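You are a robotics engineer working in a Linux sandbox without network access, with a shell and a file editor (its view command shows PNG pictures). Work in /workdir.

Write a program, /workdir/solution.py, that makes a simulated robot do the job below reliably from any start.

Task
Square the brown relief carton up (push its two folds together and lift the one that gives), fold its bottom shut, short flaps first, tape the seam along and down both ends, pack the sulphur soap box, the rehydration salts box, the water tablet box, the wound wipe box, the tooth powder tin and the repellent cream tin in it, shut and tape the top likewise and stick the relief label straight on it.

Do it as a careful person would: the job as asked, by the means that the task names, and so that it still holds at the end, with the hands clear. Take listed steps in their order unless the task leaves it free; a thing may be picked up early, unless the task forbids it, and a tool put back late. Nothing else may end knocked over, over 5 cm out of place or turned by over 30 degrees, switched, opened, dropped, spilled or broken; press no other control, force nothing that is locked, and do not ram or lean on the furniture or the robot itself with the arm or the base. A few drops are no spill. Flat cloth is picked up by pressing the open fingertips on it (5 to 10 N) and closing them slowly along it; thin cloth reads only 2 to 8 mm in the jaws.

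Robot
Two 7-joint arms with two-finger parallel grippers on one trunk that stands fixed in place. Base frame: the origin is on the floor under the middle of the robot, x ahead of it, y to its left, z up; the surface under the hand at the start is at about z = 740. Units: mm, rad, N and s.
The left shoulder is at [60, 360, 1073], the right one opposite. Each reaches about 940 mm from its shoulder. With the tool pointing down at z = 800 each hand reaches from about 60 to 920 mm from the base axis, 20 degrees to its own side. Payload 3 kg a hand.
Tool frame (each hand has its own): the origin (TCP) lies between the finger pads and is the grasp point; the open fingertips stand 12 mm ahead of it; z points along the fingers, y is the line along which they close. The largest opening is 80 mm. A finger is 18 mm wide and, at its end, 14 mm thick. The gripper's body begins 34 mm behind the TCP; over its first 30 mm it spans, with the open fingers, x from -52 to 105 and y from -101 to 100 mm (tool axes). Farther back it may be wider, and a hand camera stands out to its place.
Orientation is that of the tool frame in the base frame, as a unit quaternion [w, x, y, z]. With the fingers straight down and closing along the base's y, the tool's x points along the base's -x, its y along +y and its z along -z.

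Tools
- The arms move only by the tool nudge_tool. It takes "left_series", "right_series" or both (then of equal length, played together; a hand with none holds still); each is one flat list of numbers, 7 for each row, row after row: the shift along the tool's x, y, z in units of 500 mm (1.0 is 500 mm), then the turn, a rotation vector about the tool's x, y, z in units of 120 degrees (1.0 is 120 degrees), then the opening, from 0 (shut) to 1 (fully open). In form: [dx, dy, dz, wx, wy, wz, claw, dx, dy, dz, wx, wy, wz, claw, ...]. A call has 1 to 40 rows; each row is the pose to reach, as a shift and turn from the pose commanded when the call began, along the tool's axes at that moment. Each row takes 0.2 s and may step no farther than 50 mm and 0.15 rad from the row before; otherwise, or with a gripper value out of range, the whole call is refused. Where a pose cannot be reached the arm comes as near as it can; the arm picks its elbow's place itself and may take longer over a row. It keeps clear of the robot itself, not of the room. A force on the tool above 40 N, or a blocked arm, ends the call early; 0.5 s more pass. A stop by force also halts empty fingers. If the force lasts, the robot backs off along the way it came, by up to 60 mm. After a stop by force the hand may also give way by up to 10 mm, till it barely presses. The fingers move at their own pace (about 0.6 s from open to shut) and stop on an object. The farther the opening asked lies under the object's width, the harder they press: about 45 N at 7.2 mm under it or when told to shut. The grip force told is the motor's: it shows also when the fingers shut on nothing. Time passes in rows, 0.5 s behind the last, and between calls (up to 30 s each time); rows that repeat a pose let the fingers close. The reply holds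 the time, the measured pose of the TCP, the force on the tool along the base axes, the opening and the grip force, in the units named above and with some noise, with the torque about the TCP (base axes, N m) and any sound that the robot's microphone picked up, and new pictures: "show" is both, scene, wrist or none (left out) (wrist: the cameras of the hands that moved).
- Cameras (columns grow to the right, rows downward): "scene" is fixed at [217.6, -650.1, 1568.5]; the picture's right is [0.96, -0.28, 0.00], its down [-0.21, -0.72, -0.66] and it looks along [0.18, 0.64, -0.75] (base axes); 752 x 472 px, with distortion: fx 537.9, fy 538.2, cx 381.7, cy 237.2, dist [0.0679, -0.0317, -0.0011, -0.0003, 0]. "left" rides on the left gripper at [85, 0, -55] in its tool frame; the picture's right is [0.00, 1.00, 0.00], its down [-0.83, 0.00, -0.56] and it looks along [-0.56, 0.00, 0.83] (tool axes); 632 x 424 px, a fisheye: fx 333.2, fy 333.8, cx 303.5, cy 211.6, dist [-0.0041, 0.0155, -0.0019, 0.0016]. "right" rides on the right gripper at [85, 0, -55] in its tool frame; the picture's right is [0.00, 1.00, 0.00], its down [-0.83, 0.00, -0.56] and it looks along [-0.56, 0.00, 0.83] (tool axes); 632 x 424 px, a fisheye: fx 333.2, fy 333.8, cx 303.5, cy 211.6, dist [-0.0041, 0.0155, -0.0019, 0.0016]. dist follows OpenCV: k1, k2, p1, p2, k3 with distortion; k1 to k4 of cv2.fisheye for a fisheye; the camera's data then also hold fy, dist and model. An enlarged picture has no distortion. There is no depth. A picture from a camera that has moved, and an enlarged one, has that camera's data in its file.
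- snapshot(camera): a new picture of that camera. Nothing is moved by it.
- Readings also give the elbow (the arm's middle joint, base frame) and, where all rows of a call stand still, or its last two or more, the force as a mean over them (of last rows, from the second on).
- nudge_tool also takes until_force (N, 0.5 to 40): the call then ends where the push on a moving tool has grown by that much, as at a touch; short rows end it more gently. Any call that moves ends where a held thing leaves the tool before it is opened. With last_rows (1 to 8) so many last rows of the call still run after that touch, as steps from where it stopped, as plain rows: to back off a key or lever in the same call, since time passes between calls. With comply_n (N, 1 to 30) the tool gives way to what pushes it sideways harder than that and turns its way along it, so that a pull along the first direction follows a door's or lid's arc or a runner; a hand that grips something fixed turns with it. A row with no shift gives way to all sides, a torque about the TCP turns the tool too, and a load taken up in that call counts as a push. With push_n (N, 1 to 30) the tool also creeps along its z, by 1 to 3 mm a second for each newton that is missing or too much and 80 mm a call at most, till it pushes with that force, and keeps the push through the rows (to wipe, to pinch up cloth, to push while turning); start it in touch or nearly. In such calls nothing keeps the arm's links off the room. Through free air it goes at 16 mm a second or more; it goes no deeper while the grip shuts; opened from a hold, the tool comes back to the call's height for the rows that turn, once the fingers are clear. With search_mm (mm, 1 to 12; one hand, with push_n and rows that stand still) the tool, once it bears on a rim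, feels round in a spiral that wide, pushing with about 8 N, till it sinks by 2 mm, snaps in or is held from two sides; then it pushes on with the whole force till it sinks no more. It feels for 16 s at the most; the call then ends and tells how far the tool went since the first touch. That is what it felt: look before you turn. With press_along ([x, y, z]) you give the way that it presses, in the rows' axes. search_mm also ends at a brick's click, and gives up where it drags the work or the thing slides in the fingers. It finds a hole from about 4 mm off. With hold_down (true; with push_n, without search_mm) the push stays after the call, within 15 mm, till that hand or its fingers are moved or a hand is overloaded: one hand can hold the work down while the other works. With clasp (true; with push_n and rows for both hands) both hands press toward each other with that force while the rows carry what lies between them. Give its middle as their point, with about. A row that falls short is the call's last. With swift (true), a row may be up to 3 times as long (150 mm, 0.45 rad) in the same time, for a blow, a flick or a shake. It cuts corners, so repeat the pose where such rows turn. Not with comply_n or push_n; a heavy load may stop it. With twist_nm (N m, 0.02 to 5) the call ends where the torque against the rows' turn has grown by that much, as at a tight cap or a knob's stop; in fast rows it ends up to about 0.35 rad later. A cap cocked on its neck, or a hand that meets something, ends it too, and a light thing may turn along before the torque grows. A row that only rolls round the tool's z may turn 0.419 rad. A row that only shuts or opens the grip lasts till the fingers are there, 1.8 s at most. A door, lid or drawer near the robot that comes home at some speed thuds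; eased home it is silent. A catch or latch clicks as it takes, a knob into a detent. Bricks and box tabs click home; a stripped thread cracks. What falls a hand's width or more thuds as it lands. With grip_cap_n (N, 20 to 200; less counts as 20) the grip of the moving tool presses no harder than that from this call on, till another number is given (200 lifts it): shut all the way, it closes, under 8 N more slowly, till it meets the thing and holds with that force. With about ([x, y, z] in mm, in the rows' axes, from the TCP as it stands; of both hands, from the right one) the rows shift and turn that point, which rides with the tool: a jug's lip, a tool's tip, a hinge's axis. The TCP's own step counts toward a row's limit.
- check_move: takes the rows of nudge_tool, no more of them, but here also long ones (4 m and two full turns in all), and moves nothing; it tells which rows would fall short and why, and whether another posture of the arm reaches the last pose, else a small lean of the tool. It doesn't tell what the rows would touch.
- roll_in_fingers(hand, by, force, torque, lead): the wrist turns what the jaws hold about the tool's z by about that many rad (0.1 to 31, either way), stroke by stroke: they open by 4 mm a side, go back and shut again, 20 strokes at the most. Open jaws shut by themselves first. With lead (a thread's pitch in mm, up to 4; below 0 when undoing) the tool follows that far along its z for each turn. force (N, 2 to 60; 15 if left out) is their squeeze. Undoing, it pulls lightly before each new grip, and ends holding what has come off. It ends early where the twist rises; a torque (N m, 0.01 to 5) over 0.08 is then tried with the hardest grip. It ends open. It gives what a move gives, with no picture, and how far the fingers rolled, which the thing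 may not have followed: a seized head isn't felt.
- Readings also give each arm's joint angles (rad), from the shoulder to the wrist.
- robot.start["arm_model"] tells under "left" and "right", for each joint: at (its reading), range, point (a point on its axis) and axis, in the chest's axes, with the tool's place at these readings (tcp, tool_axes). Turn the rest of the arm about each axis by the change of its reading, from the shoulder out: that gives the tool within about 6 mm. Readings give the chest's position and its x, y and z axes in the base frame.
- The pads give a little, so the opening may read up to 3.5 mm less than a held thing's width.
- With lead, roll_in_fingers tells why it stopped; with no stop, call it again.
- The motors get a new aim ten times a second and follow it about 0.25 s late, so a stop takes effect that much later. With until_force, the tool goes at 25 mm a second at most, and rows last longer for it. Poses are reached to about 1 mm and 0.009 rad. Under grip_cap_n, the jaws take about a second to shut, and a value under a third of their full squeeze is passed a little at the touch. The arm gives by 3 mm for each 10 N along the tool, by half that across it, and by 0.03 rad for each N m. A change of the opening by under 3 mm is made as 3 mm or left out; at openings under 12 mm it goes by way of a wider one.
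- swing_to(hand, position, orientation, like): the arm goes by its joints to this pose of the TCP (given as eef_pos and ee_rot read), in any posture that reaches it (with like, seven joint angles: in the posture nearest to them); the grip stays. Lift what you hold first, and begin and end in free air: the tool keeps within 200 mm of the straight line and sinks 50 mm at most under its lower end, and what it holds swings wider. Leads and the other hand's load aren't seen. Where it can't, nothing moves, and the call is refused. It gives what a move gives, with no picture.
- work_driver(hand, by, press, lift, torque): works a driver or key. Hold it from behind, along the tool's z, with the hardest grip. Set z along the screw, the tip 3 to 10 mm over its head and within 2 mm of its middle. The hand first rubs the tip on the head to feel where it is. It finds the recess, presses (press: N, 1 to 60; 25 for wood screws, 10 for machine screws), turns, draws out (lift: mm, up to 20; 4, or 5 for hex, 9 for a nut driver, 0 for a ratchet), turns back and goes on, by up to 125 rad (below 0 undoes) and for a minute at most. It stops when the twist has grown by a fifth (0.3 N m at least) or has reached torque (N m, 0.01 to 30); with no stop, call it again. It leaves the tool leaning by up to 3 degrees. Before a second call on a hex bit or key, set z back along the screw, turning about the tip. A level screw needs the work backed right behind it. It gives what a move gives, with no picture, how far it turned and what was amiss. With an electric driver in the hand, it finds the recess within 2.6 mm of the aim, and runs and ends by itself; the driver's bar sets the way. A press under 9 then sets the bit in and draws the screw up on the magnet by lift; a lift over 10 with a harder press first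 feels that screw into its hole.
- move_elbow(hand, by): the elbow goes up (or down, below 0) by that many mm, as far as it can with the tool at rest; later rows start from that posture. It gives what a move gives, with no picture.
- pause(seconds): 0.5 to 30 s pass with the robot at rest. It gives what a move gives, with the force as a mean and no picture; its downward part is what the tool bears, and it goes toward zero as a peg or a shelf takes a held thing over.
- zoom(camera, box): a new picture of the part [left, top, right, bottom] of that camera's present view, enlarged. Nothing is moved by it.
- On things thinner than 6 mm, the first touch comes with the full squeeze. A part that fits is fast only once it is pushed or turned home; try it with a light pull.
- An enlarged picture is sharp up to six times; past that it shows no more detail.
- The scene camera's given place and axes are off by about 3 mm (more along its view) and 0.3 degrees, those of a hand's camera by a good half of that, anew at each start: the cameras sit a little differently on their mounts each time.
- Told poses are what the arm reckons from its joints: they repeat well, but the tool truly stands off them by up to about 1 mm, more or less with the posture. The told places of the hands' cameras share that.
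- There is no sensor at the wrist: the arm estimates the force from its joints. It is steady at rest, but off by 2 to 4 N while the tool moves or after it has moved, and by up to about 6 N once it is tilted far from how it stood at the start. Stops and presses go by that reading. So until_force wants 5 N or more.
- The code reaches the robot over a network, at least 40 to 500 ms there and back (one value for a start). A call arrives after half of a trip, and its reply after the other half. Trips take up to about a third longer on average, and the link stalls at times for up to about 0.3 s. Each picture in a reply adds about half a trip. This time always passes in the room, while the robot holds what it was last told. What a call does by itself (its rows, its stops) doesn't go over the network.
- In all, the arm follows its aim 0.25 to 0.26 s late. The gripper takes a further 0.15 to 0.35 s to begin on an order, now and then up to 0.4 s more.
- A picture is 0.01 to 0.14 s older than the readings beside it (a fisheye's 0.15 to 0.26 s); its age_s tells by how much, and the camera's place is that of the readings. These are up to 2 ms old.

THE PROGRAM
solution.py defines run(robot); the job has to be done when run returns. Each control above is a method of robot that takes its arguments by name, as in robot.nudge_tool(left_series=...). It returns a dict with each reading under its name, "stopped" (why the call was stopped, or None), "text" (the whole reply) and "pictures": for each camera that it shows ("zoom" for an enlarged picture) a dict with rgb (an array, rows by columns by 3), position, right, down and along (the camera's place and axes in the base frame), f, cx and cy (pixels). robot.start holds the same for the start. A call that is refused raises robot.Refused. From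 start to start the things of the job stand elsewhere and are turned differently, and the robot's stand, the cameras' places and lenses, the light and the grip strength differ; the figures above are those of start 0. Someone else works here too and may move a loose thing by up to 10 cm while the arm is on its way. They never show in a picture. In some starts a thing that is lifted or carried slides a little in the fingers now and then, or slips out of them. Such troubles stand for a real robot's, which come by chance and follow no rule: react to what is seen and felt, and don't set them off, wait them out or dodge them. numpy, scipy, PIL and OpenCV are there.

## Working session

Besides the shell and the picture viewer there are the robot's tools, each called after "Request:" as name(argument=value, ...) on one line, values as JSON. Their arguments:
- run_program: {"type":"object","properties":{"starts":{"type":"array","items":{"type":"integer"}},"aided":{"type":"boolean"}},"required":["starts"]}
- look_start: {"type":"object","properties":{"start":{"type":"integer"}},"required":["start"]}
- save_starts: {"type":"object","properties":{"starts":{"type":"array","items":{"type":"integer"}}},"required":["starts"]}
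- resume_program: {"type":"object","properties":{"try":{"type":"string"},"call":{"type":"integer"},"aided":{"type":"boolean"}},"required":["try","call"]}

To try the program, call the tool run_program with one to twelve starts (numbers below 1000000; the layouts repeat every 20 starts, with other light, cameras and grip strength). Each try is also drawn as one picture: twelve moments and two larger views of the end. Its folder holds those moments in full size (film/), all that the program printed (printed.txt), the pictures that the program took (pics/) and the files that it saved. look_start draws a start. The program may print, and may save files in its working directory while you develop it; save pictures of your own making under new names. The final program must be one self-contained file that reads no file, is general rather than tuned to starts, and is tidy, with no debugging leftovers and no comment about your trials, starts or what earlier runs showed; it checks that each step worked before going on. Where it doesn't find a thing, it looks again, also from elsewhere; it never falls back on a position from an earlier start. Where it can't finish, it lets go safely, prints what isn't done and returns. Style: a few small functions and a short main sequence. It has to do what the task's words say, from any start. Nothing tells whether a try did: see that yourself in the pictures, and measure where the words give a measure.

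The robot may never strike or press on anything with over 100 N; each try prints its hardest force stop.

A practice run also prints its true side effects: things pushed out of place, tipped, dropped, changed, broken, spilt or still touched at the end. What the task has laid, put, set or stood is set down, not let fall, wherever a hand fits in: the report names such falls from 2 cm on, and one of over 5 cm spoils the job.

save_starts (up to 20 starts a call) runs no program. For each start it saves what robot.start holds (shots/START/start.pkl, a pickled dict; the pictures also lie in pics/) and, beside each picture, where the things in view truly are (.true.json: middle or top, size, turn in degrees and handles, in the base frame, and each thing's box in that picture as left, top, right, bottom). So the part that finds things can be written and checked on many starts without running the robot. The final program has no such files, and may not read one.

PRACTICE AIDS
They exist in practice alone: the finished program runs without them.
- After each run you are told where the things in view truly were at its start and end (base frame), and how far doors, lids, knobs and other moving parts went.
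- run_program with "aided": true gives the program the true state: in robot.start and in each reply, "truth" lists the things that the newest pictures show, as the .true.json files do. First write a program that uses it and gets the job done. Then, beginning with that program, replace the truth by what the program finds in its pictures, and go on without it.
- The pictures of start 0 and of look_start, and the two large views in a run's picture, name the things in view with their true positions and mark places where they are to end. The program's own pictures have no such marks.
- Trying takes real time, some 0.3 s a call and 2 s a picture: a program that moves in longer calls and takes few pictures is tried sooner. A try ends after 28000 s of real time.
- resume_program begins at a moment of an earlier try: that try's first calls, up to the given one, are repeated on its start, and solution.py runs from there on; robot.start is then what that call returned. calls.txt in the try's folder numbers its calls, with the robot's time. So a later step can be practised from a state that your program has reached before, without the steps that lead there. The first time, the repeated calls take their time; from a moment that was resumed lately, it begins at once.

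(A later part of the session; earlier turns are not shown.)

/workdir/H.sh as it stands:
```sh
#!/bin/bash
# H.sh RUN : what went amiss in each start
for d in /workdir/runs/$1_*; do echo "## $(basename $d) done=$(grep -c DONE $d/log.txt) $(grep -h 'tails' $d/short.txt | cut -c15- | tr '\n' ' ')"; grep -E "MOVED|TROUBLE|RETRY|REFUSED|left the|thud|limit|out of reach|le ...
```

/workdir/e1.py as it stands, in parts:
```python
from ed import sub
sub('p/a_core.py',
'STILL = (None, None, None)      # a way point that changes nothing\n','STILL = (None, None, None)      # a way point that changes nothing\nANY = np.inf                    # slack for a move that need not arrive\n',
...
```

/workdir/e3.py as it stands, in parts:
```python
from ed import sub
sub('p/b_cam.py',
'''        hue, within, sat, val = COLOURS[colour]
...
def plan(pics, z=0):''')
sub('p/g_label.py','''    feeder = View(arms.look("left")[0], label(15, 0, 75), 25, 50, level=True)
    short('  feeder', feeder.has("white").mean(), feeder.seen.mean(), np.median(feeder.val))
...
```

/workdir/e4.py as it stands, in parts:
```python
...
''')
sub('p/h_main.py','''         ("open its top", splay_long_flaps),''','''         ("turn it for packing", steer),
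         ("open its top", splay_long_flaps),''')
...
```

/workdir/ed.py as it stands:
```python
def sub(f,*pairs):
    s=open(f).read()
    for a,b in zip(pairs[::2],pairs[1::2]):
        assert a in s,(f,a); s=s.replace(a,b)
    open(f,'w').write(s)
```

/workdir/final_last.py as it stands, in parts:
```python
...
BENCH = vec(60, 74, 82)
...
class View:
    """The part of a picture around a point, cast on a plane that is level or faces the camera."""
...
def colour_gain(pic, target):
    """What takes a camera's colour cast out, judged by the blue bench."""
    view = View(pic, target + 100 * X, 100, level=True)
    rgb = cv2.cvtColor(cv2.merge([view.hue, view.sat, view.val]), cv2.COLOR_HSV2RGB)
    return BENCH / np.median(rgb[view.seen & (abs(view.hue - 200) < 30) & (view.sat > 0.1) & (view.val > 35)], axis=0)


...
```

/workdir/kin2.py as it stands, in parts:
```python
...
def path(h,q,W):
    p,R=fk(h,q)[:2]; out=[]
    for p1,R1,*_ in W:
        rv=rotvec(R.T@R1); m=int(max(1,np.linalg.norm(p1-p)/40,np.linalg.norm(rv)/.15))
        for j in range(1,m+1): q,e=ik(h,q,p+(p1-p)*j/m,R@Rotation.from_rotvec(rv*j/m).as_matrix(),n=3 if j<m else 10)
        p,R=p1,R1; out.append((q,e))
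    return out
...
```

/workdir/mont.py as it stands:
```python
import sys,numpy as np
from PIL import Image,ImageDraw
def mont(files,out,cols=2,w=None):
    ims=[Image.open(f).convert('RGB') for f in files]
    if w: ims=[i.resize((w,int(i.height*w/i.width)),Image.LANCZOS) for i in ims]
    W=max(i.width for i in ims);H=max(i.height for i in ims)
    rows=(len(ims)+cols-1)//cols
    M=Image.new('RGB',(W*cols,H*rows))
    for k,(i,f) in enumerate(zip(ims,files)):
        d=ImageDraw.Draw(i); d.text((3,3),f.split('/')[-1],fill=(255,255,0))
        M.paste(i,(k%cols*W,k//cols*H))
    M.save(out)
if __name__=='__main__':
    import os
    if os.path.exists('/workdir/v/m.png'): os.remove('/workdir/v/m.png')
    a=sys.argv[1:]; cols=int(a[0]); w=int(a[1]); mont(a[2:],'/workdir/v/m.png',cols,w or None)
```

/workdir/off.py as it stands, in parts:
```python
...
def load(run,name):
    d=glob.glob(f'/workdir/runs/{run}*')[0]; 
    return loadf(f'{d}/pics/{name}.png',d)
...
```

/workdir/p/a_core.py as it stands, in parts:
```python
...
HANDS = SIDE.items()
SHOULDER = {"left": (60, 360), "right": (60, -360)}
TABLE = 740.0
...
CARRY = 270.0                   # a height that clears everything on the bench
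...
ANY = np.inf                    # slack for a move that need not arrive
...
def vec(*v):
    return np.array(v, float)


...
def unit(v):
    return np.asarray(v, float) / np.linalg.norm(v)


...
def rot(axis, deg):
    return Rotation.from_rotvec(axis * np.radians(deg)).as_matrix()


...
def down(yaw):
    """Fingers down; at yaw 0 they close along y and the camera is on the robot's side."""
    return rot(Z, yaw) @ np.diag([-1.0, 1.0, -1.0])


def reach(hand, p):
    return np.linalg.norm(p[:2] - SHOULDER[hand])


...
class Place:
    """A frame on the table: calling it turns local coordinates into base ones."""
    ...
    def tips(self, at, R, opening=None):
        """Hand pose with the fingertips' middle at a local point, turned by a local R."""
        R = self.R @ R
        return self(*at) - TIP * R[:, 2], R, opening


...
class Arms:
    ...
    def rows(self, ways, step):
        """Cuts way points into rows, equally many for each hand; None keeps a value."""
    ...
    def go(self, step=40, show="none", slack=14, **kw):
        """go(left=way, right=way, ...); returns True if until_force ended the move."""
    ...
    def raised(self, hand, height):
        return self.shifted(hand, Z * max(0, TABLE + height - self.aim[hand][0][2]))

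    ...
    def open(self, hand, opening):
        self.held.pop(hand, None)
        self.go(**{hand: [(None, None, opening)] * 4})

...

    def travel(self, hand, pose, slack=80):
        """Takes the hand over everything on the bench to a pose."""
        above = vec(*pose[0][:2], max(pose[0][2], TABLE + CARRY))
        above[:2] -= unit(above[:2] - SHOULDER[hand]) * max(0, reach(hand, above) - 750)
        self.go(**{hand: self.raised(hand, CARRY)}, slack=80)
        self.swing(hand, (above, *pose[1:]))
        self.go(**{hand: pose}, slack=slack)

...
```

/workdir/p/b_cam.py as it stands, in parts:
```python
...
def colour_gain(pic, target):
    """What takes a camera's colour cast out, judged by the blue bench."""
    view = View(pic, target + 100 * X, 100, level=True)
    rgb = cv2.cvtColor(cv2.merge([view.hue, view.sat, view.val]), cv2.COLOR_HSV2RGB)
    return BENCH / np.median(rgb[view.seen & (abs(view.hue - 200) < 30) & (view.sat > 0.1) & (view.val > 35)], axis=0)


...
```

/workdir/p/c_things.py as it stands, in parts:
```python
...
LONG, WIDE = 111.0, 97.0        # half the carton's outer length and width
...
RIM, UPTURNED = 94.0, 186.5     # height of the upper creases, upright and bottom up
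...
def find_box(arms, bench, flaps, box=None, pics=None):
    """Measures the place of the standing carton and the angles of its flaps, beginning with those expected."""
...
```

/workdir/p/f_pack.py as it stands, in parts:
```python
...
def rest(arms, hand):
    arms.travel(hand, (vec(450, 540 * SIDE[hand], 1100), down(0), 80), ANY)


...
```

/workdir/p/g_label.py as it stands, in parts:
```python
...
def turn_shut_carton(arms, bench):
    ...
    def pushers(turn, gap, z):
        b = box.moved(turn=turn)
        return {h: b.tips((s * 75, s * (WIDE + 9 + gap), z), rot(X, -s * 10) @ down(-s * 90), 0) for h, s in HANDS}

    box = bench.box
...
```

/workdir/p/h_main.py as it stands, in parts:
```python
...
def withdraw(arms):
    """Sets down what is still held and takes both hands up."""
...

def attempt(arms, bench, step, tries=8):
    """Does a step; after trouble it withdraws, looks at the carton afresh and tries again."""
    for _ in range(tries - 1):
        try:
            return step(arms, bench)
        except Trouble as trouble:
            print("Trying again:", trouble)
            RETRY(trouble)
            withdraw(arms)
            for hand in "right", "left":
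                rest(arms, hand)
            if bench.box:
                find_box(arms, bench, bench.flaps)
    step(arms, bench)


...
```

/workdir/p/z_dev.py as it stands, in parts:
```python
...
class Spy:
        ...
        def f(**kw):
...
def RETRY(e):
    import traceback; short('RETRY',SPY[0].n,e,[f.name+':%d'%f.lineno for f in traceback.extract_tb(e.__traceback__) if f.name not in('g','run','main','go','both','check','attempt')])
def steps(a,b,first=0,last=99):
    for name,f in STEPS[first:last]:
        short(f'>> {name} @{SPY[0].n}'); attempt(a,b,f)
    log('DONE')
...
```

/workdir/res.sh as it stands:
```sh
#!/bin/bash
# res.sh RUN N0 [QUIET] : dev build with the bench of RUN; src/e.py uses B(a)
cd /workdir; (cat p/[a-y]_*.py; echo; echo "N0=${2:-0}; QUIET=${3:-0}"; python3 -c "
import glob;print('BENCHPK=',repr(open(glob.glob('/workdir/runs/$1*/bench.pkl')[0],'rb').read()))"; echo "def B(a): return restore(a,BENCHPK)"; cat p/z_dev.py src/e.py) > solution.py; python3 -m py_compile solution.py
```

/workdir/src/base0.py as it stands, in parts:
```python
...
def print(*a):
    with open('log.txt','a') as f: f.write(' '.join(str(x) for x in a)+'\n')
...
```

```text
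truly, parts that move: brown relief carton left top flap turns from 90 (shut) to 0 (open) degrees: 0 at the start, 0 to 101.4 on the way, 90 at the end; brown relief carton front top flap turns from 90 (shut) to 0 (open) degrees: 0 at the start, -100 to 90.8 on the way, 90.2 at the end; brown relief carton back top flap turns from 90 (shut) to 0 (open) degrees: 0 at the start, -99.4 to 90.2 on the way, 90.1 at the end; brown relief carton right top flap turns from 90 (shut) to 0 (open) degrees: -0 at the start, -0 to 103 on the way, 90 at the end; brown relief carton left wall turns from 90 (shut) to 0 (open) degrees: 2 at the start, 2 to 135 on the way, 90.4 at the end; brown relief carton back wall turns from 90 (shut) to 0 (open) degrees: 178 at the start, 45 to 178 on the way, 89.6 at the end; brown relief carton right wall turns from 90 (shut) to 0 (open) degrees: 2 at the start, 2 to 135 on the way, 90.4 at the end; brown relief carton back bottom flap turns from 90 (shut) to 0 (open) degrees: 0 at the start, 0 to 90.3 on the way, 90 at the end
Trying again: a pose was out of reach

start 58: the program ran to its end; ended at 1118 s after 430 calls; force stops 0; side effects: none; picture: runs/143_start58/film.png
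truly, at the start (base frame, mm): brown relief carton middle [528.0, -201.0, 742.0], turned -65.0 degrees; sulphur soap box middle [488.0, 115.0, 754.0], turned 52.0 degrees; brown relief carton inside top [492.0, -217.0, 838.0], turned -65.0 degrees; rehydration salts box middle [755.0, 233.0, 756.0], turned 175.0 degrees; water tablet box middle [507.0, 254.0, 752.0], turned 73.0 degrees; wound wipe box middle [603.0, 31.0, 755.0], turned -162.0 degrees; tooth powder tin middle [610.0, 198.0, 757.0], turned -156.0 degrees; repellent cream tin middle [790.0, 125.0, 754.0], turned 9.0 degrees; relief label middle [716.0, 16.0, 815.0], turned -90.0 degrees; brown relief carton left wall middle [521.0, -187.0, 749.0], turned to 2.0 degrees (shut 90.0, open 0.0); brown relief carton left top flap middle [603.0, -149.0, 749.0], turned to 0.0 degrees (shut 90.0, open 0.0); brown relief carton front top flap middle [613.0, -162.0, 742.0], turned to 0.0 degrees (shut 90.0, open 0.0); label feeder middle [744.0, 16.0, 777.0], turned -90.0 degrees; brown relief carton back wall middle [606.0, -373.0, 752.0], turned to 178.0 degrees (shut 90.0, open 0.0); brown relief carton left bottom flap middle [439.0, -224.0, 749.0], turned to 0.0 degrees (shut 90.0, open 0.0); brown relief carton back top flap middle [692.0, -334.0, 752.0], turned to 0.0 degrees (shut 90.0, open 0.0)
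truly, at the end (base frame, mm): brown relief carton middle [579.0, -121.0, 787.0], turned -23.0 degrees; relief label middle [566.0, -171.0, 835.0], turned -113.0 degrees; brown relief carton left top flap middle [482.0, -185.0, 829.0], turned to 89.9 degrees (shut 90.0, open 0.0); brown relief carton back top flap middle [522.0, -255.0, 833.0], turned to 89.9 degrees (shut 90.0, open 0.0); brown relief carton front top flap middle [560.0, -165.0, 833.0], turned to 90.2 degrees (shut 90.0, open 0.0)
truly, parts that move: brown relief carton left wall turns from 90 (shut) to 0 (open) degrees: 2 at the start, 2 to 134.8 on the way, 90.1 at the end; brown relief carton left top flap turns from 90 (shut) to 0 (open) degrees: 0 at the start, 0 to 102.4 on the way, 89.9 at the end; brown relief carton front top flap turns from 90 (shut) to 0 (open) degrees: 0 at the start, -99.6 to 90.8 on the way, 90.2 at the end; brown relief carton back wall turns from 90 (shut) to 0 (open) degrees: 178 at the start, 45.2 to 178 on the way, 89.9 at the end; brown relief carton left bottom flap turns from 90 (shut) to 0 (open) degrees: 0 at the start, 0 to 146.3 on the way, 89.8 at the end; brown relief carton back top flap turns from 90 (shut) to 0 (open) degrees: 0 at the start, -97.8 to 90.2 on the way, 89.9 at the end; brown relief carton back bottom flap turns from 90 (shut) to 0 (open) degrees: 0 at the start, 0 to 90.3 on the way, 90 at the end; brown relief carton right bottom flap turns from 90 (shut) to 0 (open) degrees: -0 at the start, -0 to 146.4 on the way, 89.8 at the end

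start 60: the program ran to its end; ended at 1172 s after 403 calls; force stops 0; side effects: none; picture: runs/143_start60/film.png
truly, at the start (base frame, mm): brown relief carton middle [465.0, -46.0, 742.0], turned -77.0 degrees; sulphur soap box middle [277.0, 136.0, 754.0], turned 154.0 degrees; brown relief carton inside top [426.0, -54.0, 838.0], turned -77.0 degrees; rehydration salts box middle [439.0, 288.0, 756.0], turned -159.0 degrees; water tablet box middle [438.0, 141.0, 752.0], turned 58.0 degrees; wound wipe box middle [310.0, 265.0, 755.0], turned 160.0 degrees; tooth powder tin middle [489.0, 393.0, 757.0], turned 120.0 degrees; repellent cream tin middle [588.0, 337.0, 754.0], turned -146.0 degrees; relief label middle [541.0, 164.0, 815.0], turned -101.0 degrees; carton leaflet middle [780.0, -57.0, 873.0], turned -84.0 degrees; label feeder middle [568.0, 159.0, 777.0], turned -101.0 degrees; brown relief carton back top flap middle [598.0, -210.0, 752.0], turned to 0.0 degrees (shut 90.0, open 0.0); brown relief carton left top flap middle [549.0, -11.0, 749.0], turned to 0.0 degrees (shut 90.0, open 0.0); brown relief carton front top flap middle [556.0, -25.0, 742.0], turned to 0.0 degrees (shut 90.0, open 0.0); brown relief carton right top flap middle [598.0, -226.0, 745.0], turned to -0.0 degrees (shut 90.0, open 0.0); brown relief carton back wall middle [507.0, -231.0, 752.0], turned to 178.0 degrees (shut 90.0, open 0.0)
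truly, at the end (base frame, mm): brown relief carton middle [526.0, -115.0, 787.0], turned -22.0 degrees; relief label middle [522.0, -166.0, 835.0], turned -113.0 degrees; brown relief carton left top flap middle [429.0, -180.0, 829.0], turned to 89.9 degrees (shut 90.0, open 0.0); brown relief carton back top flap middle [469.0, -249.0, 833.0], turned to 89.9 degrees (shut 90.0, open 0.0); brown relief carton front top flap middle [507.0, -159.0, 833.0], turned to 90.1 degrees (shut 90.0, open 0.0); brown relief carton right top flap middle [547.0, -228.0, 829.0], turned to 89.9 degrees (shut 90.0, open 0.0)
truly, parts that move: brown relief carton back top flap turns from 90 (shut) to 0 (open) degrees: 0 at the start, -98.4 to 90.3 on the way, 89.9 at the end; brown relief carton left top flap turns from 90 (shut) to 0 (open) degrees: 0 at the start, 0 to 104.4 on the way, 89.9 at the end; brown relief carton front top flap turns from 90 (shut) to 0 (open) degrees: 0 at the start, -100.1 to 90.9 on the way, 90.1 at the end; brown relief carton right top flap turns from 90 (shut) to 0 (open) degrees: -0 at the start, -0 to 103.7 on the way, 89.9 at the end; brown relief carton back wall turns from 90 (shut) to 0 (open) degrees: 178 at the start, 45 to 178 on the way, 89.8 at the end; brown relief carton left wall turns from 90 (shut) to 0 (open) degrees: 2 at the start, 2 to 135 on the way, 90.2 at the end; brown relief carton left bottom flap turns from 90 (shut) to 0 (open) degrees: 0 at the start, 0 to 146.5 on the way, 89.8 at the end; brown relief carton back bottom flap turns from 90 (shut) to 0 (open) degrees: 0 at the start, 0 to 90.2 on the way, 90 at the end

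start 67: the program ran to its end; ended at 1120 s after 399 calls; force stops 0; side effects: none; picture: runs/143_start67/film.png
truly, at the start (base frame, mm): brown relief carton middle [403.0, -85.0, 742.0], turned -90.0 degrees; sulphur soap box middle [428.0, 329.0, 754.0], turned 153.0 degrees; brown relief carton inside top [363.0, -85.0, 838.0], turned -90.0 degrees; rehydration salts box middle [383.0, 220.0, 756.0], turned -88.0 degrees; water tablet box middle [270.0, 140.0, 752.0], turned -107.0 degrees; wound wipe box middle [401.0, 85.0, 755.0], turned -57.0 degrees; tooth powder tin middle [337.0, 305.0, 757.0], turned 45.0 degrees; repellent cream tin middle [646.0, 223.0, 754.0], turned 97.0 degrees; relief label middle [516.0, 116.0, 815.0], turned -90.0 degrees; brown relief carton left top flap middle [493.0, -70.0, 749.0], turned to 0.0 degrees (shut 90.0, open 0.0); brown relief carton front top flap middle [497.0, -85.0, 742.0], turned to 0.0 degrees (shut 90.0, open 0.0); brown relief carton left wall middle [403.0, -70.0, 749.0], turned to 2.0 degrees (shut 90.0, open 0.0); brown relief carton back top flap middle [497.0, -275.0, 752.0], turned to 0.0 degrees (shut 90.0, open 0.0); carton leaflet middle [757.0, -180.0, 873.0], turned -90.0 degrees; label feeder middle [544.0, 116.0, 777.0], turned -90.0 degrees; brown relief carton right top flap middle [493.0, -290.0, 745.0], turned to -0.0 degrees (shut 90.0, open 0.0)
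truly, at the end (base frame, mm): brown relief carton middle [518.0, -163.0, 787.0], turned -23.0 degrees; relief label middle [501.0, -211.0, 835.0], turned -113.0 degrees; brown relief carton left top flap middle [421.0, -228.0, 829.0], turned to 89.9 degrees (shut 90.0, open 0.0); brown relief carton back top flap middle [460.0, -296.0, 833.0], turned to 89.9 degrees (shut 90.0, open 0.0); brown relief carton front top flap middle [499.0, -207.0, 833.0], turned to 90.1 degrees (shut 90.0, open 0.0)
truly, parts that move: brown relief carton left top flap turns from 90 (shut) to 0 (open) degrees: 0 at the start, 0 to 104.1 on the way, 89.9 at the end; brown relief carton front top flap turns from 90 (shut) to 0 (open) degrees: 0 at the start, -99.6 to 90.9 on the way, 90.1 at the end; brown relief carton left wall turns from 90 (shut) to 0 (open) degrees: 2 at the start, 2 to 135 on the way, 90.5 at the end; brown relief carton back top flap turns from 90 (shut) to 0 (open) degrees: 0 at the start, -98.8 to 90.2 on the way, 89.9 at the end; brown relief carton right top flap turns from 90 (shut) to 0 (open) degrees: -0 at the start, -0 to 105.3 on the way, 89.9 at the end; brown relief carton back wall turns from 90 (shut) to 0 (open) degrees: 178 at the start, 45 to 178 on the way, 89.5 at the end; brown relief carton right wall turns from 90 (shut) to 0 (open) degrees: 2 at the start, 2 to 135 on the way, 90.5 at the end; brown relief carton right bottom flap turns from 90 (shut) to 0 (open) degrees: -0 at the start, -0 to 146.1 on the way, 89.8 at the end

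start 44: the program ran to its end; ended at 1099 s after 436 calls; force stops 0; side effects: none; picture: runs/143_start44/film.png
truly, at the start (base frame, mm): brown relief carton middle [419.0, -103.0, 742.0], turned -78.0 degrees; sulphur soap box middle [507.0, 180.0, 754.0], turned 135.0 degrees; brown relief carton inside top [380.0, -111.0, 838.0], turned -78.0 degrees; rehydration salts box middle [381.0, 215.0, 756.0], turned 175.0 degrees; water tablet box middle [541.0, 299.0, 752.0], turned 54.0 degrees; wound wipe box middle [458.0, 77.0, 755.0], turned 129.0 degrees; tooth powder tin middle [673.0, 247.0, 757.0], turned -121.0 degrees; repellent cream tin middle [759.0, 245.0, 754.0], turned -87.0 degrees; relief label middle [639.0, 122.0, 815.0], turned -83.0 degrees; label feeder middle [667.0, 125.0, 777.0], turned -83.0 degrees; carton leaflet middle [894.0, -75.0, 873.0], turned -96.0 degrees; brown relief carton back top flap middle [549.0, -270.0, 752.0], turned to 0.0 degrees (shut 90.0, open 0.0); brown relief carton right top flap middle [548.0, -286.0, 745.0], turned to -0.0 degrees (shut 90.0, open 0.0); brown relief carton front top flap middle [511.0, -84.0, 742.0], turned to 0.0 degrees (shut 90.0, open 0.0); brown relief carton left top flap middle [504.0, -70.0, 749.0], turned to 0.0 degrees (shut 90.0, open 0.0); brown relief carton back wall middle [457.0, -289.0, 752.0], turned to 178.0 degrees (shut 90.0, open 0.0)
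truly, at the end (base frame, mm): brown relief carton middle [523.0, -122.0, 787.0], turned -23.0 degrees; relief label middle [512.0, -172.0, 835.0], turned -114.0 degrees; brown relief carton back top flap middle [466.0, -256.0, 833.0], turned to 89.9 degrees (shut 90.0, open 0.0); brown relief carton left top flap middle [426.0, -186.0, 829.0], turned to 89.9 degrees (shut 90.0, open 0.0); brown relief carton front top flap middle [504.0, -166.0, 833.0], turned to 90.2 degrees (shut 90.0, open 0.0); brown relief carton right top flap middle [544.0, -236.0, 829.0], turned to 89.9 degrees (shut 90.0, open 0.0)
truly, parts that move: brown relief carton back top flap turns from 90 (shut) to 0 (open) degrees: 0 at the start, -98.4 to 90.3 on the way, 89.9 at the end; brown relief carton right top flap turns from 90 (shut) to 0 (open) degrees: -0 at the start, -0 to 99.2 on the way, 89.9 at the end; brown relief carton front top flap turns from 90 (shut) to 0 (open) degrees: 0 at the start, -99.3 to 90.7 on the way, 90.2 at the end; brown relief carton left top flap turns from 90 (shut) to 0 (open) degrees: 0 at the start, 0 to 101.4 on the way, 89.9 at the end; brown relief carton back wall turns from 90 (shut) to 0 (open) degrees: 178 at the start, 45.6 to 178 on the way, 90.1 at the end; brown relief carton back bottom flap turns from 90 (shut) to 0 (open) degrees: 0 at the start, 0 to 90.3 on the way, 90 at the end; brown relief carton right bottom flap turns from 90 (shut) to 0 (open) degrees: -0 at the start, -0 to 146.1 on the way, 89.8 at the end; brown relief carton right wall turns from 90 (shut) to 0 (open) degrees: 2 at the start, 2 to 134.4 on the way, 89.9 at the end
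Trying again: the tape does not lie as it should

start 45: the program ran to its end; ended at 1100 s after 432 calls; force stops 0; side effects: none; picture: runs/143_start45/film.png
truly, at the start (base frame, mm): brown relief carton middle [608.0, -55.0, 742.0], turned -125.0 degrees; sulphur soap box middle [442.0, 136.0, 754.0], turned -124.0 degrees; brown relief carton inside top [575.0, -32.0, 838.0], turned -125.0 degrees; rehydration salts box middle [575.0, 217.0, 756.0], turned 3.0 degrees; water tablet box middle [455.0, 317.0, 752.0], turned -93.0 degrees; wound wipe box middle [585.0, 325.0, 755.0], turned 127.0 degrees; tooth powder tin middle [568.0, 133.0, 757.0], turned -81.0 degrees; repellent cream tin middle [714.0, 349.0, 754.0], turned 38.0 degrees; relief label middle [682.0, 171.0, 815.0], turned -87.0 degrees; brown relief carton left bottom flap middle [542.0, 9.0, 749.0], turned to 0.0 degrees (shut 90.0, open 0.0); brown relief carton front bottom flap middle [530.0, -2.0, 742.0], turned to 0.0 degrees (shut 90.0, open 0.0); brown relief carton back bottom flap middle [423.0, -158.0, 752.0], turned to 0.0 degrees (shut 90.0, open 0.0); brown relief carton left wall middle [616.0, -42.0, 749.0], turned to 2.0 degrees (shut 90.0, open 0.0); brown relief carton right bottom flap middle [417.0, -172.0, 745.0], turned to -0.0 degrees (shut 90.0, open 0.0); brown relief carton back wall middle [500.0, -211.0, 752.0], turned to 178.0 degrees (shut 90.0, open 0.0); brown relief carton right wall middle [491.0, -224.0, 745.0], turned to 2.0 degrees (shut 90.0, open 0.0)
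truly, at the end (base frame, mm): brown relief carton middle [541.0, -88.0, 787.0], turned -23.0 degrees; relief label middle [523.0, -136.0, 835.0], turned -113.0 degrees; brown relief carton back top flap middle [485.0, -222.0, 833.0], turned to 89.9 degrees (shut 90.0, open 0.0); brown relief carton left top flap middle [445.0, -152.0, 829.0], turned to 89.9 degrees (shut 90.0, open 0.0); brown relief carton front top flap middle [522.0, -132.0, 833.0], turned to 90.2 degrees (shut 90.0, open 0.0); brown relief carton right top flap middle [562.0, -202.0, 829.0], turned to 89.9 degrees (shut 90.0, open 0.0)
truly, parts that move: brown relief carton left bottom flap turns from 90 (shut) to 0 (open) degrees: 0 at the start, 0 to 146.9 on the way, 89.8 at the end; brown relief carton front bottom flap turns from 90 (shut) to 0 (open) degrees: 0 at the start, -0.2 to 90.3 on the way, 90 at the end; brown relief carton back bottom flap turns from 90 (shut) to 0 (open) degrees: 0 at the start, 0 to 90.2 on the way, 90 at the end; brown relief carton left wall turns from 90 (shut) to 0 (open) degrees: 2 at the start, 2 to 134.1 on the way, 89.7 at the end; brown relief carton right bottom flap turns from 90 (shut) to 0 (open) degrees: -0 at the start, -0 to 146.4 on the way, 89.8 at the end; brown relief carton back wall turns from 90 (shut) to 0 (open) degrees: 178 at the start, 45.9 to 178 on the way, 90.3 at the end; brown relief carton right wall turns from 90 (shut) to 0 (open) degrees: 2 at the start, 2 to 134.1 on the way, 89.7 at the end; brown relief carton right top flap turns from 90 (shut) to 0 (open) degrees: -0 at the start, -0 to 99.7 on the way, 89.9 at the end
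```

```bash
cd /workdir; ./H.sh 143 6; cut -c1-200 runs/143_start41/short.txt | head; python3 mont.py 3 532 runs/143_start41/pics/00*_*t.png runs/143_start41/pics/000_scene.png; ls runs/143_start41/pics | head -20
```

```text
## 143_start41 done=0 
TROUBLE 20 a thing was nowhere to be seen ['__init__:711', 'find_things:730', 'search:633']
## 143_start44 done=1  [62, 63, -0.4, -0.4]  [73, 90, -19.9, 36.4]  [32, 34, 1.1, 0.3] 
303[818]S r[552,-497,989] F[-1,0,-1] w0.0 (right hand): the held thing left the tool
   303 TEXT ['stopped (right hand): the held thing left the tool']
RETRY 322 the tape does not lie as it should ['tape_shut:1235']
## 143_start45 done=1  [66, 64, -0.4, -0.4]  [40, 80, 1.1, -0.4] 
## 143_start49 done=1  [63, 60, 1.9, 0.3]  [90, 72, 4.1, -1.9] 
   311 TEXT ['left hand : row 3 (row 3: the arm is stretched; short by 8.0 mm and 0.0 rad)']
## 143_start52 done=1  [66, 62, 1.1, 1.1]  [56, 32, 1.1, -0.4] 
## 143_start55 done=1  [64, 60, 0.3, -1.9]  [26, 90, 1.9, -1.1] 
## 143_start56 done=1  [59, 62, 1.1, -1.1]  [24, 90, 2.6, -0.4] 
## 143_start57 done=0  [64, 64, 1.9, -0.4]  [28, 32, 1.9, -1.1] 
   389 TEXT ['right hand : row 2 (row 2: joint 4 at its end (1 is at the shoulder); short by 21.0 mm and 0.0 rad)']
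RETRY 389 a pose was out of reach ['turn_shut_carton:1462']
   391 TEXT ['right hand : row 1 (row 1: joint 4 at its end (1 is at the shoulder); short by 14.0 mm and 0.0 rad)']
   392 TEXT ['right hand : row 1 (row 1: joint 4 at its end (1 is at the shoulder); short by 23.0 mm and 0.0 rad)']
TROUBLE 392 a pose was out of reach ['steps:1650', 'attempt:1550', 'rest:1251', 'travel:272', 'check:37']
## 143_start58 done=1  [64, 62, -1.9, 1.1]  [68, 30, -0.4, 0.3] 
   309 TEXT ['left hand : row 1 (row 1: the arm is stretched; short by 5.0 mm and 0.0 rad)']
## 143_start60 done=1  [63, 64, 0.3, 1.1]  [90, 22, 1.9, 1.9] 
## 143_start67 done=1  [65, 64, 0.3, -1.1]  [35, 40, 3.4, -0.4] 
## 143_start70 done=1  [65, 62, 0.3, 0.3]  [54, 24, 1.1, 0.3] 
  cal left 0.99 [3. 5.] [0.55 0.56 0.57]
  cal right 0.0 [-30. -30.] [nan nan nan]
  fit@8 carton (437,-173,21.4)  0.96 | C[435,-172,742] y-69 t0 I[398,-186,838]
  fit@8 gun (-216,-1042,-180.0)  0.00 | 
  fit@12 gun (-216,-1042,-180.0)  0.00 | [428,-589,769] y7 t0
  fit@16 gun (-216,-1042,-180.0)  0.00 | [428,-589,769] y7 t0
  fit@20 gun (-216,-1042,-180.0)  0.00 | [428,-589,769] y7 t0
TROUBLE 20 a thing was nowhere to be seen ['__init__:711', 'find_things:730', 'search:633']
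000_left.json
000_left.png
000_right.json
000_right.png
000_scene.json
000_scene.png
004_left.json
004_left.png
004_right.json
004_right.png
008_left.json
008_left.png
008_right.json
008_right.png
011_left.json
011_left.png
011_right.json
011_right.png
016_right.json
016_right.png
```

View /workdir/v/m.png

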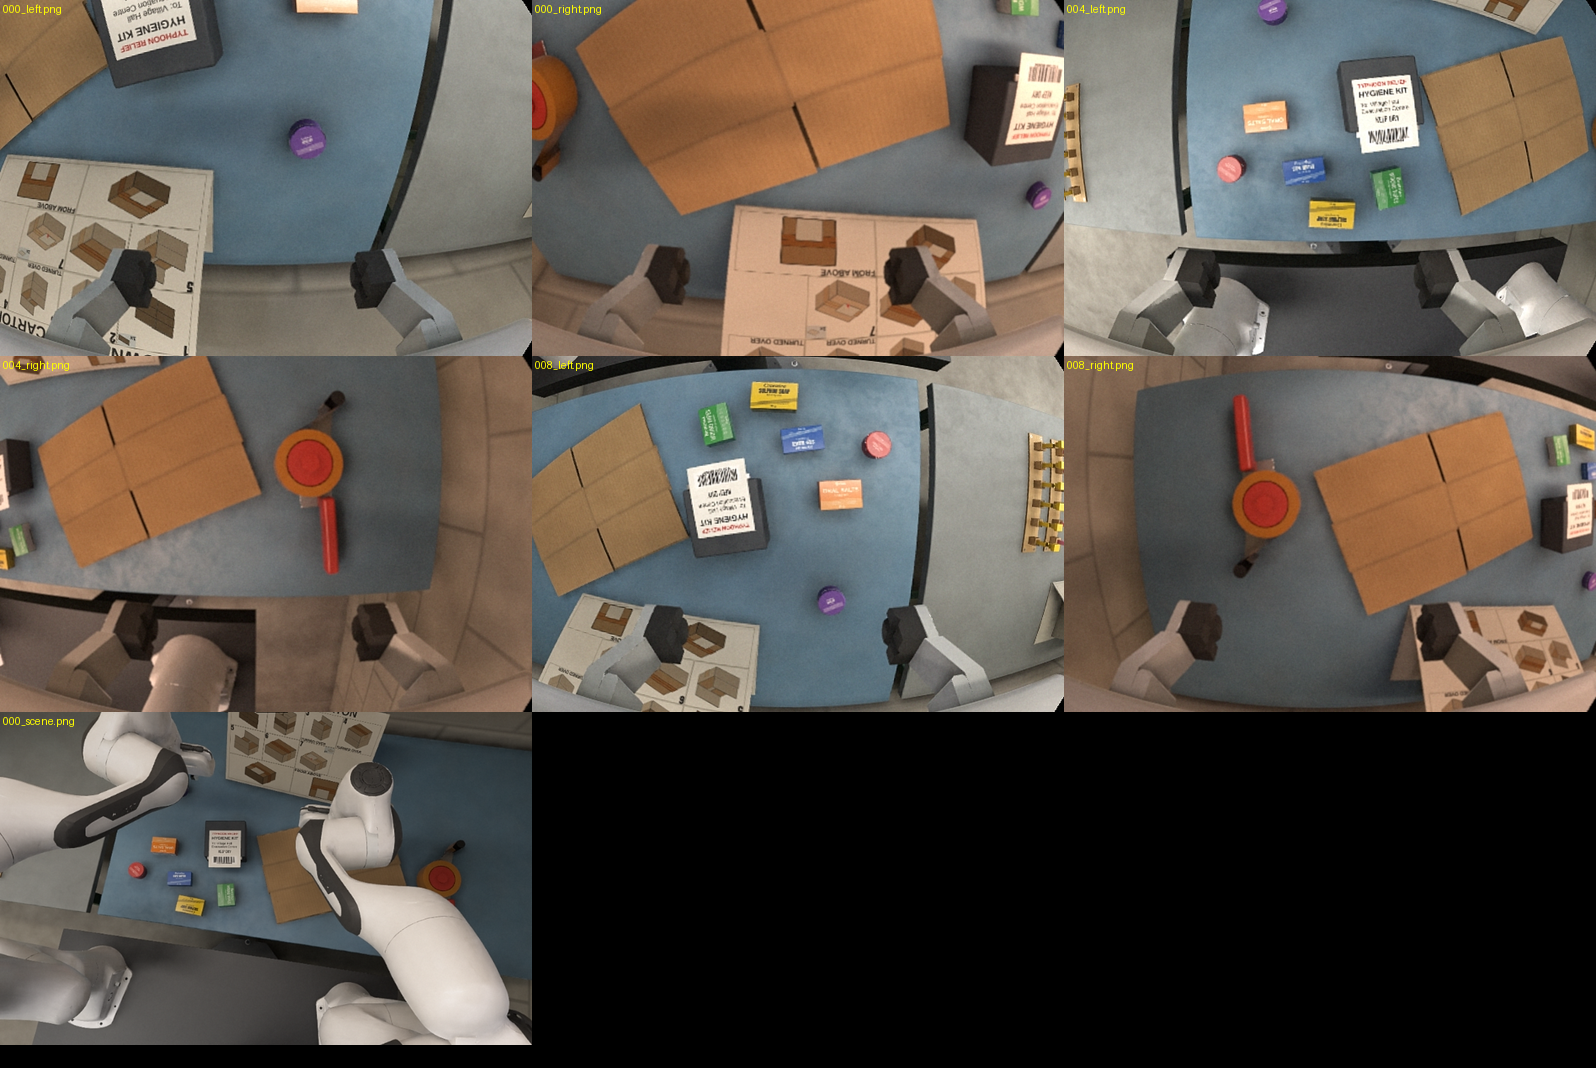

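```bash
cd /workdir; cat off.py; grep -h "  cal " runs/1[2-4]*/short.txt | sed -E 's/.*\[([^]]*)\]$/\1/' | python3 -c "
import sys,numpy as np
g=np.array([[float(x) for x in l.split()] for l in sys.stdin]); g=g[~np.isnan(g[:,0])]; g=np.unique(g,axis=0); print(len(g))
print(np.percentile(g[:,1],[0,5,50,95,100]), np.percentile(g[:,0]/g[:,1],[0,5,25,50,75,95,100]).round(2), np.percentile(g[:,2]/g[:,1],[0,5,25,50,75,95,100]).round(2))"; ls shots | wc -l
```

```text
"""offline: the program's code plus loaders for a run's pictures"""
import glob,json,pickle,time,sys
exec(''.join(open(f).read() for f in sorted(glob.glob('/workdir/p/[a-y]_*.py'))))
def short(*a): print(*a)
from PIL import Image
def load(run,name):
    d=glob.glob(f'/workdir/runs/{run}*')[0]; 
    return loadf(f'{d}/pics/{name}.png',d)
def loadf(f,d):
    pic=json.load(open(f[:-4]+'.json')); pic['rgb']=np.array(Image.open(f).convert('RGB')); h=f[:-4].split('_')[-1]
    sq=pickle.load(open(d+'/bench.pkl','rb'))[0]
    axes=np.array([pic["right"], pic["down"], pic["along"]]); pic['position']=np.array(pic['position'])
    return dict(pic, axes=Rotation.from_rotvec(sq[h]).as_matrix().T @ axes, opening=80,rgb=cv2.GaussianBlur(np.float32(pic["rgb"] * sq['gain'][h]), (0, 0), 0.7))
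def overlay(views,solids,k=1.4):
    ims=[]
    for v in views:
        im=np.uint8(np.clip(k*cv2.cvtColor(cv2.merge([v.hue,v.sat,v.val]),cv2.COLOR_HSV2BGR),0,255))
        for s in solids: cv2.drawContours(im,cv2.findContours(v.cover([s]),cv2.RETR_LIST,cv2.CHAIN_APPROX_NONE)[0],-1,(255,0,255),1)
        ims.append(im)
    return np.hstack(ims)
CASES=[('106_start7',(175,179,183),(700,-220)),('106_start7',(304,308,312),(640,-350)),('100_start5',(86,90,95),(560,-600)),('100_start7',(172,176,180),(330,-790)),('100_start10',(391,396,400),(700,-290))]
import os
def last3(run,n):
    d=glob.glob(f'/workdir/runs/{run}*')[0]; return sorted(glob.glob(d+'/pics/*_right.png'))
def loadu(d,name):
    """a picture of an unaided run: gain and squint from its own first pictures"""
    h=name.split('_')[-1]
    def raw(n):
        pic=json.load(open(f'{d}/pics/{n}.json')); rgb=np.array(Image.open(f'{d}/pics/{n}.png').convert('RGB'))
        pic['position']=np.array(pic['position']); return dict(pic,axes=np.array([pic["right"], pic["down"], pic["along"]]),opening=80,rgb=np.float32(rgb))
    f=sorted(glob.glob(f'{d}/pics/*_{h}.png'))[1].split('/')[-1][:-4]
    g=colour_gain(raw(f),vec(430,160 if h=='left' else -490,TABLE)); p=raw(name)
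    return dict(p,rgb=cv2.GaussianBlur(np.float32(p['rgb']*g),(0,0),.7))
96
[0.53   0.56   0.735  0.9175 1.01  ] [0.9  0.93 0.95 0.98 1.   1.03 1.1 ] [0.94 0.97 1.   1.02 1.05 1.08 1.12]
20
```

```bash
cd /workdir; cat > t_gain.py <<'E'
exec(open('off.py').read())
def raw(f):
    pic=json.load(open(f[:-4]+'.json')); rgb=np.array(Image.open(f).convert('RGB'))
    pic['position']=np.array(pic['position']); return dict(pic,axes=np.array([pic["right"], pic["down"], pic["along"]]),opening=80,rgb=cv2.GaussianBlur(np.float32(rgb),(0,0),.7))
def new_gain(pic,target,lo=.88,q=85):
    view = View(pic, target + 100 * X, 130, level=True)
    rgb = cv2.cvtColor(cv2.merge([view.hue, view.sat, view.val]), cv2.COLOR_HSV2RGB)[view.seen&(view.val>35)]
    blue = rgb[:, 2] / (rgb[:, 0] + 1)
    m=abs(blue/np.percentile(blue,q)-1)<1-lo
    return BENCH / np.median(rgb[m], axis=0), m.mean()
seen=set(); rows=[]
for d in sorted(glob.glob('runs/1[1-4]*_start*'))[::-1]:
    s=d.split('start')[1]
    if s in seen or not os.path.exists(d+'/pics/004_left.png'): continue
    seen.add(s)
    for h,y in (('left',160),('right',-490)):
        p=raw(f'{d}/pics/004_{h}.png'); t=vec(430,y,TABLE)
        if abs(p['position'][2]-1230)>30: continue
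        g0=colour_gain(p,t); g1,m=new_gain(p,t)
        rows.append((s,h,g0,g1,m))
print(len(rows))
d=np.array([np.r_[r[3][1]/r[2][1],(r[3]/r[3][1]/(r[2]/r[2][1]))[::2],r[4]] for r in rows])
print(np.nanpercentile(d,[0,5,50,95,100],axis=0).round(3))
for r,x in zip(rows,d):
    if not (abs(x[1:3]-1).max()<.03 and abs(x[0]-1)<.1): print(r[0],r[1],r[2].round(2),r[3].round(2),x.round(2))
E
python3 t_gain.py 2>&1 | grep -v Warn | tail -30
```

```text
  return _methods._mean(a, axis=axis, dtype=dtype,
  ret = um.true_divide(
138
[[0.892 0.962 0.971 0.185]
 [0.943 0.987 0.988 0.317]
 [1.008 1.002 0.997 0.691]
 [1.074 1.017 1.005 0.858]
 [1.113 1.021 1.021 0.908]]
55 right [0.86 0.88 0.94] [0.77 0.79 0.84] [0.9  0.99 1.   0.27]
41 right [nan nan nan] [0.67 0.82 0.92] [ nan  nan  nan 0.43]
43 left [0.52 0.58 0.62] [0.56 0.64 0.68] [1.11 0.97 0.98 0.58]
35 right [0.91 0.96 1.02] [0.81 0.86 0.91] [0.89 1.   1.   0.26]
3 left [0.61 0.63 0.64] [0.66 0.7  0.69] [1.11 0.96 0.97 0.59]
```

```bash
cd /workdir; grep edges runs/143_start57/short.txt; tail -22 runs/143_start57/log.txt | cut -c1-260; for s in 49 70 52 55 56 58 60 67 44 45; do echo $s $(grep edges runs/143_start$s/short.txt | cut -c1-200); grep -A6 ">> turn the carton for" runs/143_start$s/log.txt | grep -oE "r\[[0-9,-]*\] F\[[0-9,-]*\]( w[0-9.]*)? q\[[0-9.,-]*\]" | sed -n 1,3p | tr '\n' ' '; echo; done
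```

```text
edges 224.0 -912.0 356.0 670.0 open (390,-223,0.0) park (424,-743,0.0) spot (444,-263,33.0) worth 51
  fit@381 carton (440,-260,35.7) [1, 92, 89, 93, 90] 0.97 | C[384,-182,787] y35 t90 I[440,-261,748] ftf 90 ktf 90 ltf 90 lw 90 rtf 90 rw 90
  tails,centre [28, 32, 1.9, -1.1]
  tape [1. 1. 1.]
>> put the tape gun back @381
382[984] r[315,-476,1076] F[-1,0,-1] q[-0.5,-0.8,-0.1,2.8,0.2,1.3,-1.9] 
383[987]S r[422,-595,1060] F[-1,1,0] q[-0.6,-0.2,0.0,2.3,0.0,1.3,0.0] 
384[988] r[422,-595,1060] F[-2,1,0] q[-0.6,-0.2,0.0,2.3,0.0,1.3,-0.0] 
385[989] r[422,-595,1060] F[-2,1,0] q[-0.6,-0.2,0.0,2.3,0.0,1.3,-0.0] 
  fit@385 gun (435,-601,2.5)  0.95 | [433,-603,769] y2 t0
>> turn the carton for labelling @385
386[993] l[460,-90,1000] F[0,2,1] q[0.4,0.2,0.5,2.1,0.0,0.7,-0.4] r[446,-466,997] F[-1,2,0] w0.0 q[-0.2,-0.3,-0.1,2.5,0.1,1.0,-1.7] 
387[996] l[431,-119,820] F[0,2,3] q[0.6,0.5,0.3,2.1,-0.3,0.4,0.2] r[448,-402,820] F[-1,0,-1] w0.0 q[-0.0,0.2,-0.1,2.7,0.3,0.5,-2.6] 
388[1000] l[550,-187,819] F[-2,2,3] q[0.4,1.0,0.6,1.4,-0.4,0.8,-1.0] r[328,-333,820] F[0,-2,1] w0.0 q[-0.5,-0.1,0.8,3.0,1.2,0.2,-2.1] 
389[1002] l[556,-173,857] F[-1,1,0] q[0.3,0.9,0.6,1.5,-0.4,0.8,-1.0] r[325,-347,838] F[0,2,0] w0.0 q[-1.0,-0.8,1.5,3.0,1.5,0.9,-2.2] 
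   389 TEXT ['right hand out of reach, approached as far as the arm can: row 2 (row 2: joint 4 at its end (1 is at the shoulder); short by 21.0 mm and 0.0 rad)']
RETRY 389 a pose was out of reach ['turn_shut_carton:1462']
390[1005] l[556,-172,1090] F[-2,1,0] q[0.3,0.6,0.7,1.3,-0.3,1.3,-1.0] 
391[1006] r[326,-347,844] F[-1,1,0] w0.0 q[-1.1,-1.0,1.5,3.0,1.6,1.1,-2.2] 
   391 TEXT ['right hand out of reach, approached as far as the arm can: row 1 (row 1: joint 4 at its end (1 is at the shoulder); short by 14.0 mm and 0.0 rad)']
392[1007] r[328,-347,854] F[0,0,-1] w0.0 q[-1.0,-1.2,1.5,3.0,1.6,1.3,-2.2] 
   392 TEXT ['right hand out of reach, approached as far as the arm can: row 1 (row 1: joint 4 at its end (1 is at the shoulder); short by 23.0 mm and 0.0 rad)']
TROUBLE 392 a pose was out of reach ['steps:1650', 'attempt:1550', 'rest:1251', 'travel:272', 'check:37']
49 edges 320.0 -864.0 404.0 770.0 open (435,-178,0.0) park (520,-723,0.0) spot (490,-243,33.0) worth 55
r[506,-430,995] F[0,0,-2] w0.0 q[-0.2,-0.1,0.0,2.4,0.1,1.0,-1.8] r[501,-380,821] F[0,1,-2] w0.0 q[-0.1,0.2,0.0,2.5,0.3,0.5,-2.5] r[380,-311,820] F[0,1,-2] w0.0 q[0.1,0.0,0.2,2.9,0.9,0.2,-1.8] 
70 edges 272.0 -916.0 356.0 754.0 open (390,-234,0.0) park (472,-744,0.0) spot (462,-259,33.0) worth 64
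r[484,-464,992] F[0,-1,-1] w0.0 q[-0.2,-0.2,-0.0,2.5,0.1,0.9,-1.8] r[469,-404,819] F[1,-1,-2] w0.0 q[-0.1,0.2,-0.0,2.6,0.3,0.5,-2.6] r[352,-335,819] F[1,-3,-1] w0.0 q[0.1,-0.0,0.2,3.0,1.1,0.2,-2.0] 
52 edges 220.0 -916.0 356.0 714.0 open (390,-182,0.0) park (420,-742,0.0) spot (460,-262,33.0) worth 65
r[457,-464,997] F[0,-1,0] w0.0 q[-0.2,-0.2,-0.1,2.5,0.1,1.0,-1.7] r[468,-401,820] F[0,0,1] w0.0 q[-0.1,0.2,-0.1,2.6,0.3,0.5,-2.6] r[348,-332,820] F[-1,0,0] w0.0 q[0.1,-0.0,0.1,3.0,1.1,0.2,-2.0] 
55 edges 320.0 -964.0 308.0 806.0 open (435,-311,0.0) park (520,-821,0.0) spot (460,-276,33.0) worth 17
r[487,-489,995] F[1,-2,-1] w0.0 q[-0.3,-0.2,-0.0,2.5,0.2,0.9,-1.8] r[461,-410,820] F[0,1,0] w0.0 q[-0.2,0.2,0.0,2.6,0.3,0.5,-2.6] r[344,-341,820] F[0,-1,1] w0.0 q[0.0,-0.1,0.2,3.0,1.1,0.2,-2.0] 
56 edges 368.0 -812.0 456.0 822.0 open (483,-85,0.0) park (568,-695,0.0) spot (518,-215,33.0) worth 65
r[538,-389,992] F[0,1,0] w0.0 q[-0.1,-0.1,0.0,2.3,0.1,1.0,-1.8] r[531,-348,821] F[0,0,0] w0.0 q[-0.1,0.3,0.1,2.4,0.2,0.5,-2.4] r[407,-279,820] F[1,1,0] w0.0 q[0.1,0.1,0.2,2.8,0.8,0.2,-1.7] 
58 edges 420.0 -912.0 352.0 870.0 open (535,-170,0.0) park (620,-695,0.0) spot (550,-215,33.0) worth 42
r[586,-418,988] F[0,-1,2] w0.0 q[-0.4,0.1,0.2,2.2,0.2,0.9,-1.8] r[554,-356,821] F[0,-1,2] w0.0 q[-0.3,0.4,0.3,2.3,0.1,0.6,-2.3] r[439,-287,819] F[0,0,1] w0.0 q[-0.1,0.1,0.4,2.8,0.6,0.2,-1.5] 
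60 edges 224.0 -764.0 504.0 682.0 open (390,-66,0.0) park (424,-676,0.0) spot (474,-196,33.0) worth 39
r[486,-378,993] F[-2,0,1] w0.0 q[0.0,-0.2,-0.1,2.5,0.1,1.0,-1.7] r[488,-342,820] F[-1,1,2] w0.0 q[0.1,0.2,-0.1,2.5,0.3,0.5,-2.5] r[367,-273,820] F[0,-3,0] w0.0 q[0.3,0.0,0.2,2.9,1.0,0.1,-1.8] 
67 edges 224.0 -812.0 456.0 670.0 open (390,-123,0.0) park (424,-723,0.0) spot (454,-243,33.0) worth 49
r[464,-417,991] F[-2,1,2] w0.0 q[-0.1,-0.2,-0.1,2.5,0.1,1.0,-1.8] r[464,-382,819] F[-1,0,1] w0.0 q[0.0,0.2,-0.1,2.6,0.3,0.5,-2.6] r[343,-314,818] F[-2,-2,0] w0.0 q[0.2,-0.0,0.1,3.0,1.1,0.1,-2.0] 
44 edges 324.0 -816.0 456.0 806.0 open (439,-128,0.0) park (524,-698,0.0) spot (494,-218,33.0) worth 65
r[519,-384,987] F[0,1,-1] w0.0 q[-0.1,-0.1,-0.0,2.4,0.1,0.9,-1.9] r[507,-357,819] F[-1,1,-1] w0.0 q[-0.0,0.3,0.0,2.5,0.3,0.5,-2.5] r[386,-289,819] F[-2,0,-1] w0.0 q[0.1,0.0,0.2,2.9,1.0,0.1,-1.8] 
45 edges 372.0 -816.0 460.0 862.0 open (487,-84,0.0) park (572,-669,0.0) spot (522,-189,33.0) worth 65
r[548,-363,988] F[2,2,1] w0.0 q[-0.1,-0.0,0.1,2.3,0.2,0.9,-1.9] r[537,-326,820] F[1,2,1] w0.0 q[-0.1,0.3,0.1,2.4,0.2,0.5,-2.4] r[412,-257,821] F[2,1,1] w0.0 q[0.1,0.1,0.3,2.8,0.8,0.1,-1.6] 
```

```bash
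cd /workdir; python3 - <<'E'
from ed import sub
sub('p/b_cam.py','''    """What takes a camera's colour cast out, judged by the blue bench."""
    view = View(pic, target + 100 * X, 100, level=True)
    rgb = cv2.cvtColor(cv2.merge([view.hue, view.sat, view.val]), cv2.COLOR_HSV2RGB)
    return BENCH / np.median(rgb[view.seen & (abs(view.hue - 200) < 30) & (view.sat > 0.1) & (view.val > 35)], axis=0)
''','''    """What takes a camera's colour cast out, judged by the bench, which is the bluest large thing in view."""
    view = View(pic, target + 100 * X, 130, level=True)
    rgb = cv2.cvtColor(cv2.merge([view.hue, view.sat, view.val]), cv2.COLOR_HSV2RGB)[view.seen & (view.val > 35)]
    blue = rgb[:, 2] / (rgb[:, 0] + 1)
    return BENCH / np.median(rgb[abs(blue / np.percentile(blue, 85) - 1) < 0.12], axis=0)
''')
sub('p/a_core.py','''    def travel(self, hand, pose, slack=80):
''','''    def rise(self, hand):
        """Goes up clear of the bench; an arm too folded or stretched for that makes for its middle reach as well."""
        self.go(**{hand: self.raised(hand, CARRY)}, slack=ANY)
        p = self.raised(hand, CARRY)[0]
        if p[2] > self.aim[hand][0][2] + 80:
            p[:2] += unit(p[:2] - SHOULDER[hand]) * np.clip(500 - reach(hand, p), -120, 120)
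            self.go(**{hand: (p, None, None)}, step=20, slack=80)

    def travel(self, hand, pose, slack=80):
''','''        self.go(**{hand: self.raised(hand, CARRY)}, slack=80)
        self.swing''','''        self.rise(hand)
        self.swing''')
sub('p/g_label.py','''        return {h: b.tips((s * 75, s * (WIDE + 9 + gap), z), rot(X, -s * 10) @ down(-s * 90), 0) for h, s in HANDS}
''','''        return {h: b.tips((20 + s * 55, s * (WIDE + 9 + gap), z), rot(X, -s * 10) @ down(-s * 90), 0) for h, s in HANDS}
''')
sub('p/h_main.py','''def attempt(arms, bench, step, tries=8):
    """Does a step; after trouble it withdraws, looks at the carton afresh and tries again."""
    for _ in range(tries - 1):
        try:
            return step(arms, bench)
        except Trouble as trouble:
            print("Trying again:", trouble)
            RETRY(trouble)
            withdraw(arms)
            for hand in "right", "left":
                rest(arms, hand)
            if bench.box:
                find_box(arms, bench, bench.flaps)
    step(arms, bench)
''','''def start_afresh(arms, bench):
    withdraw(arms)
    for hand in "right", "left":
        rest(arms, hand)
    if bench.box:
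        find_box(arms, bench, bench.flaps)


def attempt(arms, bench, step, tries=8):
    """Does a step; after trouble it withdraws, looks at the carton anew and tries again."""
    for done in range(tries):
        try:
            if done:
                start_afresh(arms, bench)
            return step(arms, bench)
        except Trouble as trouble:
            if done == tries - 1:
                raise
            print("Trying again:", trouble)
            RETRY(trouble)
''')
E
awk 'length>120 {print FILENAME":"FNR": "$0}' p/[a-y]_*.py
cat > src/e.py <<'E'
def main(a):
    b=B(a); b.box=Place(446,-263,-22); b.crease=RIM; b.flaps=(90,90,90,90)
    start_afresh(a,b)
    steps(a,b,16,18)
E
./res.sh 143_start57 392 0; sed -n 383,393p runs/143_start57/calls.txt
```

```text
383 986.9 s swing_to
384 987.7 s nudge_tool
385 988.6 s nudge_tool
386 992.9 s nudge_tool
387 995.7 s nudge_tool
388 1000.5 s nudge_tool
389 1002.1 s nudge_tool
390 1005.2 s nudge_tool
391 1006.0 s nudge_tool
392 1007.1 s nudge_tool
393 1007.2 s snapshot
```

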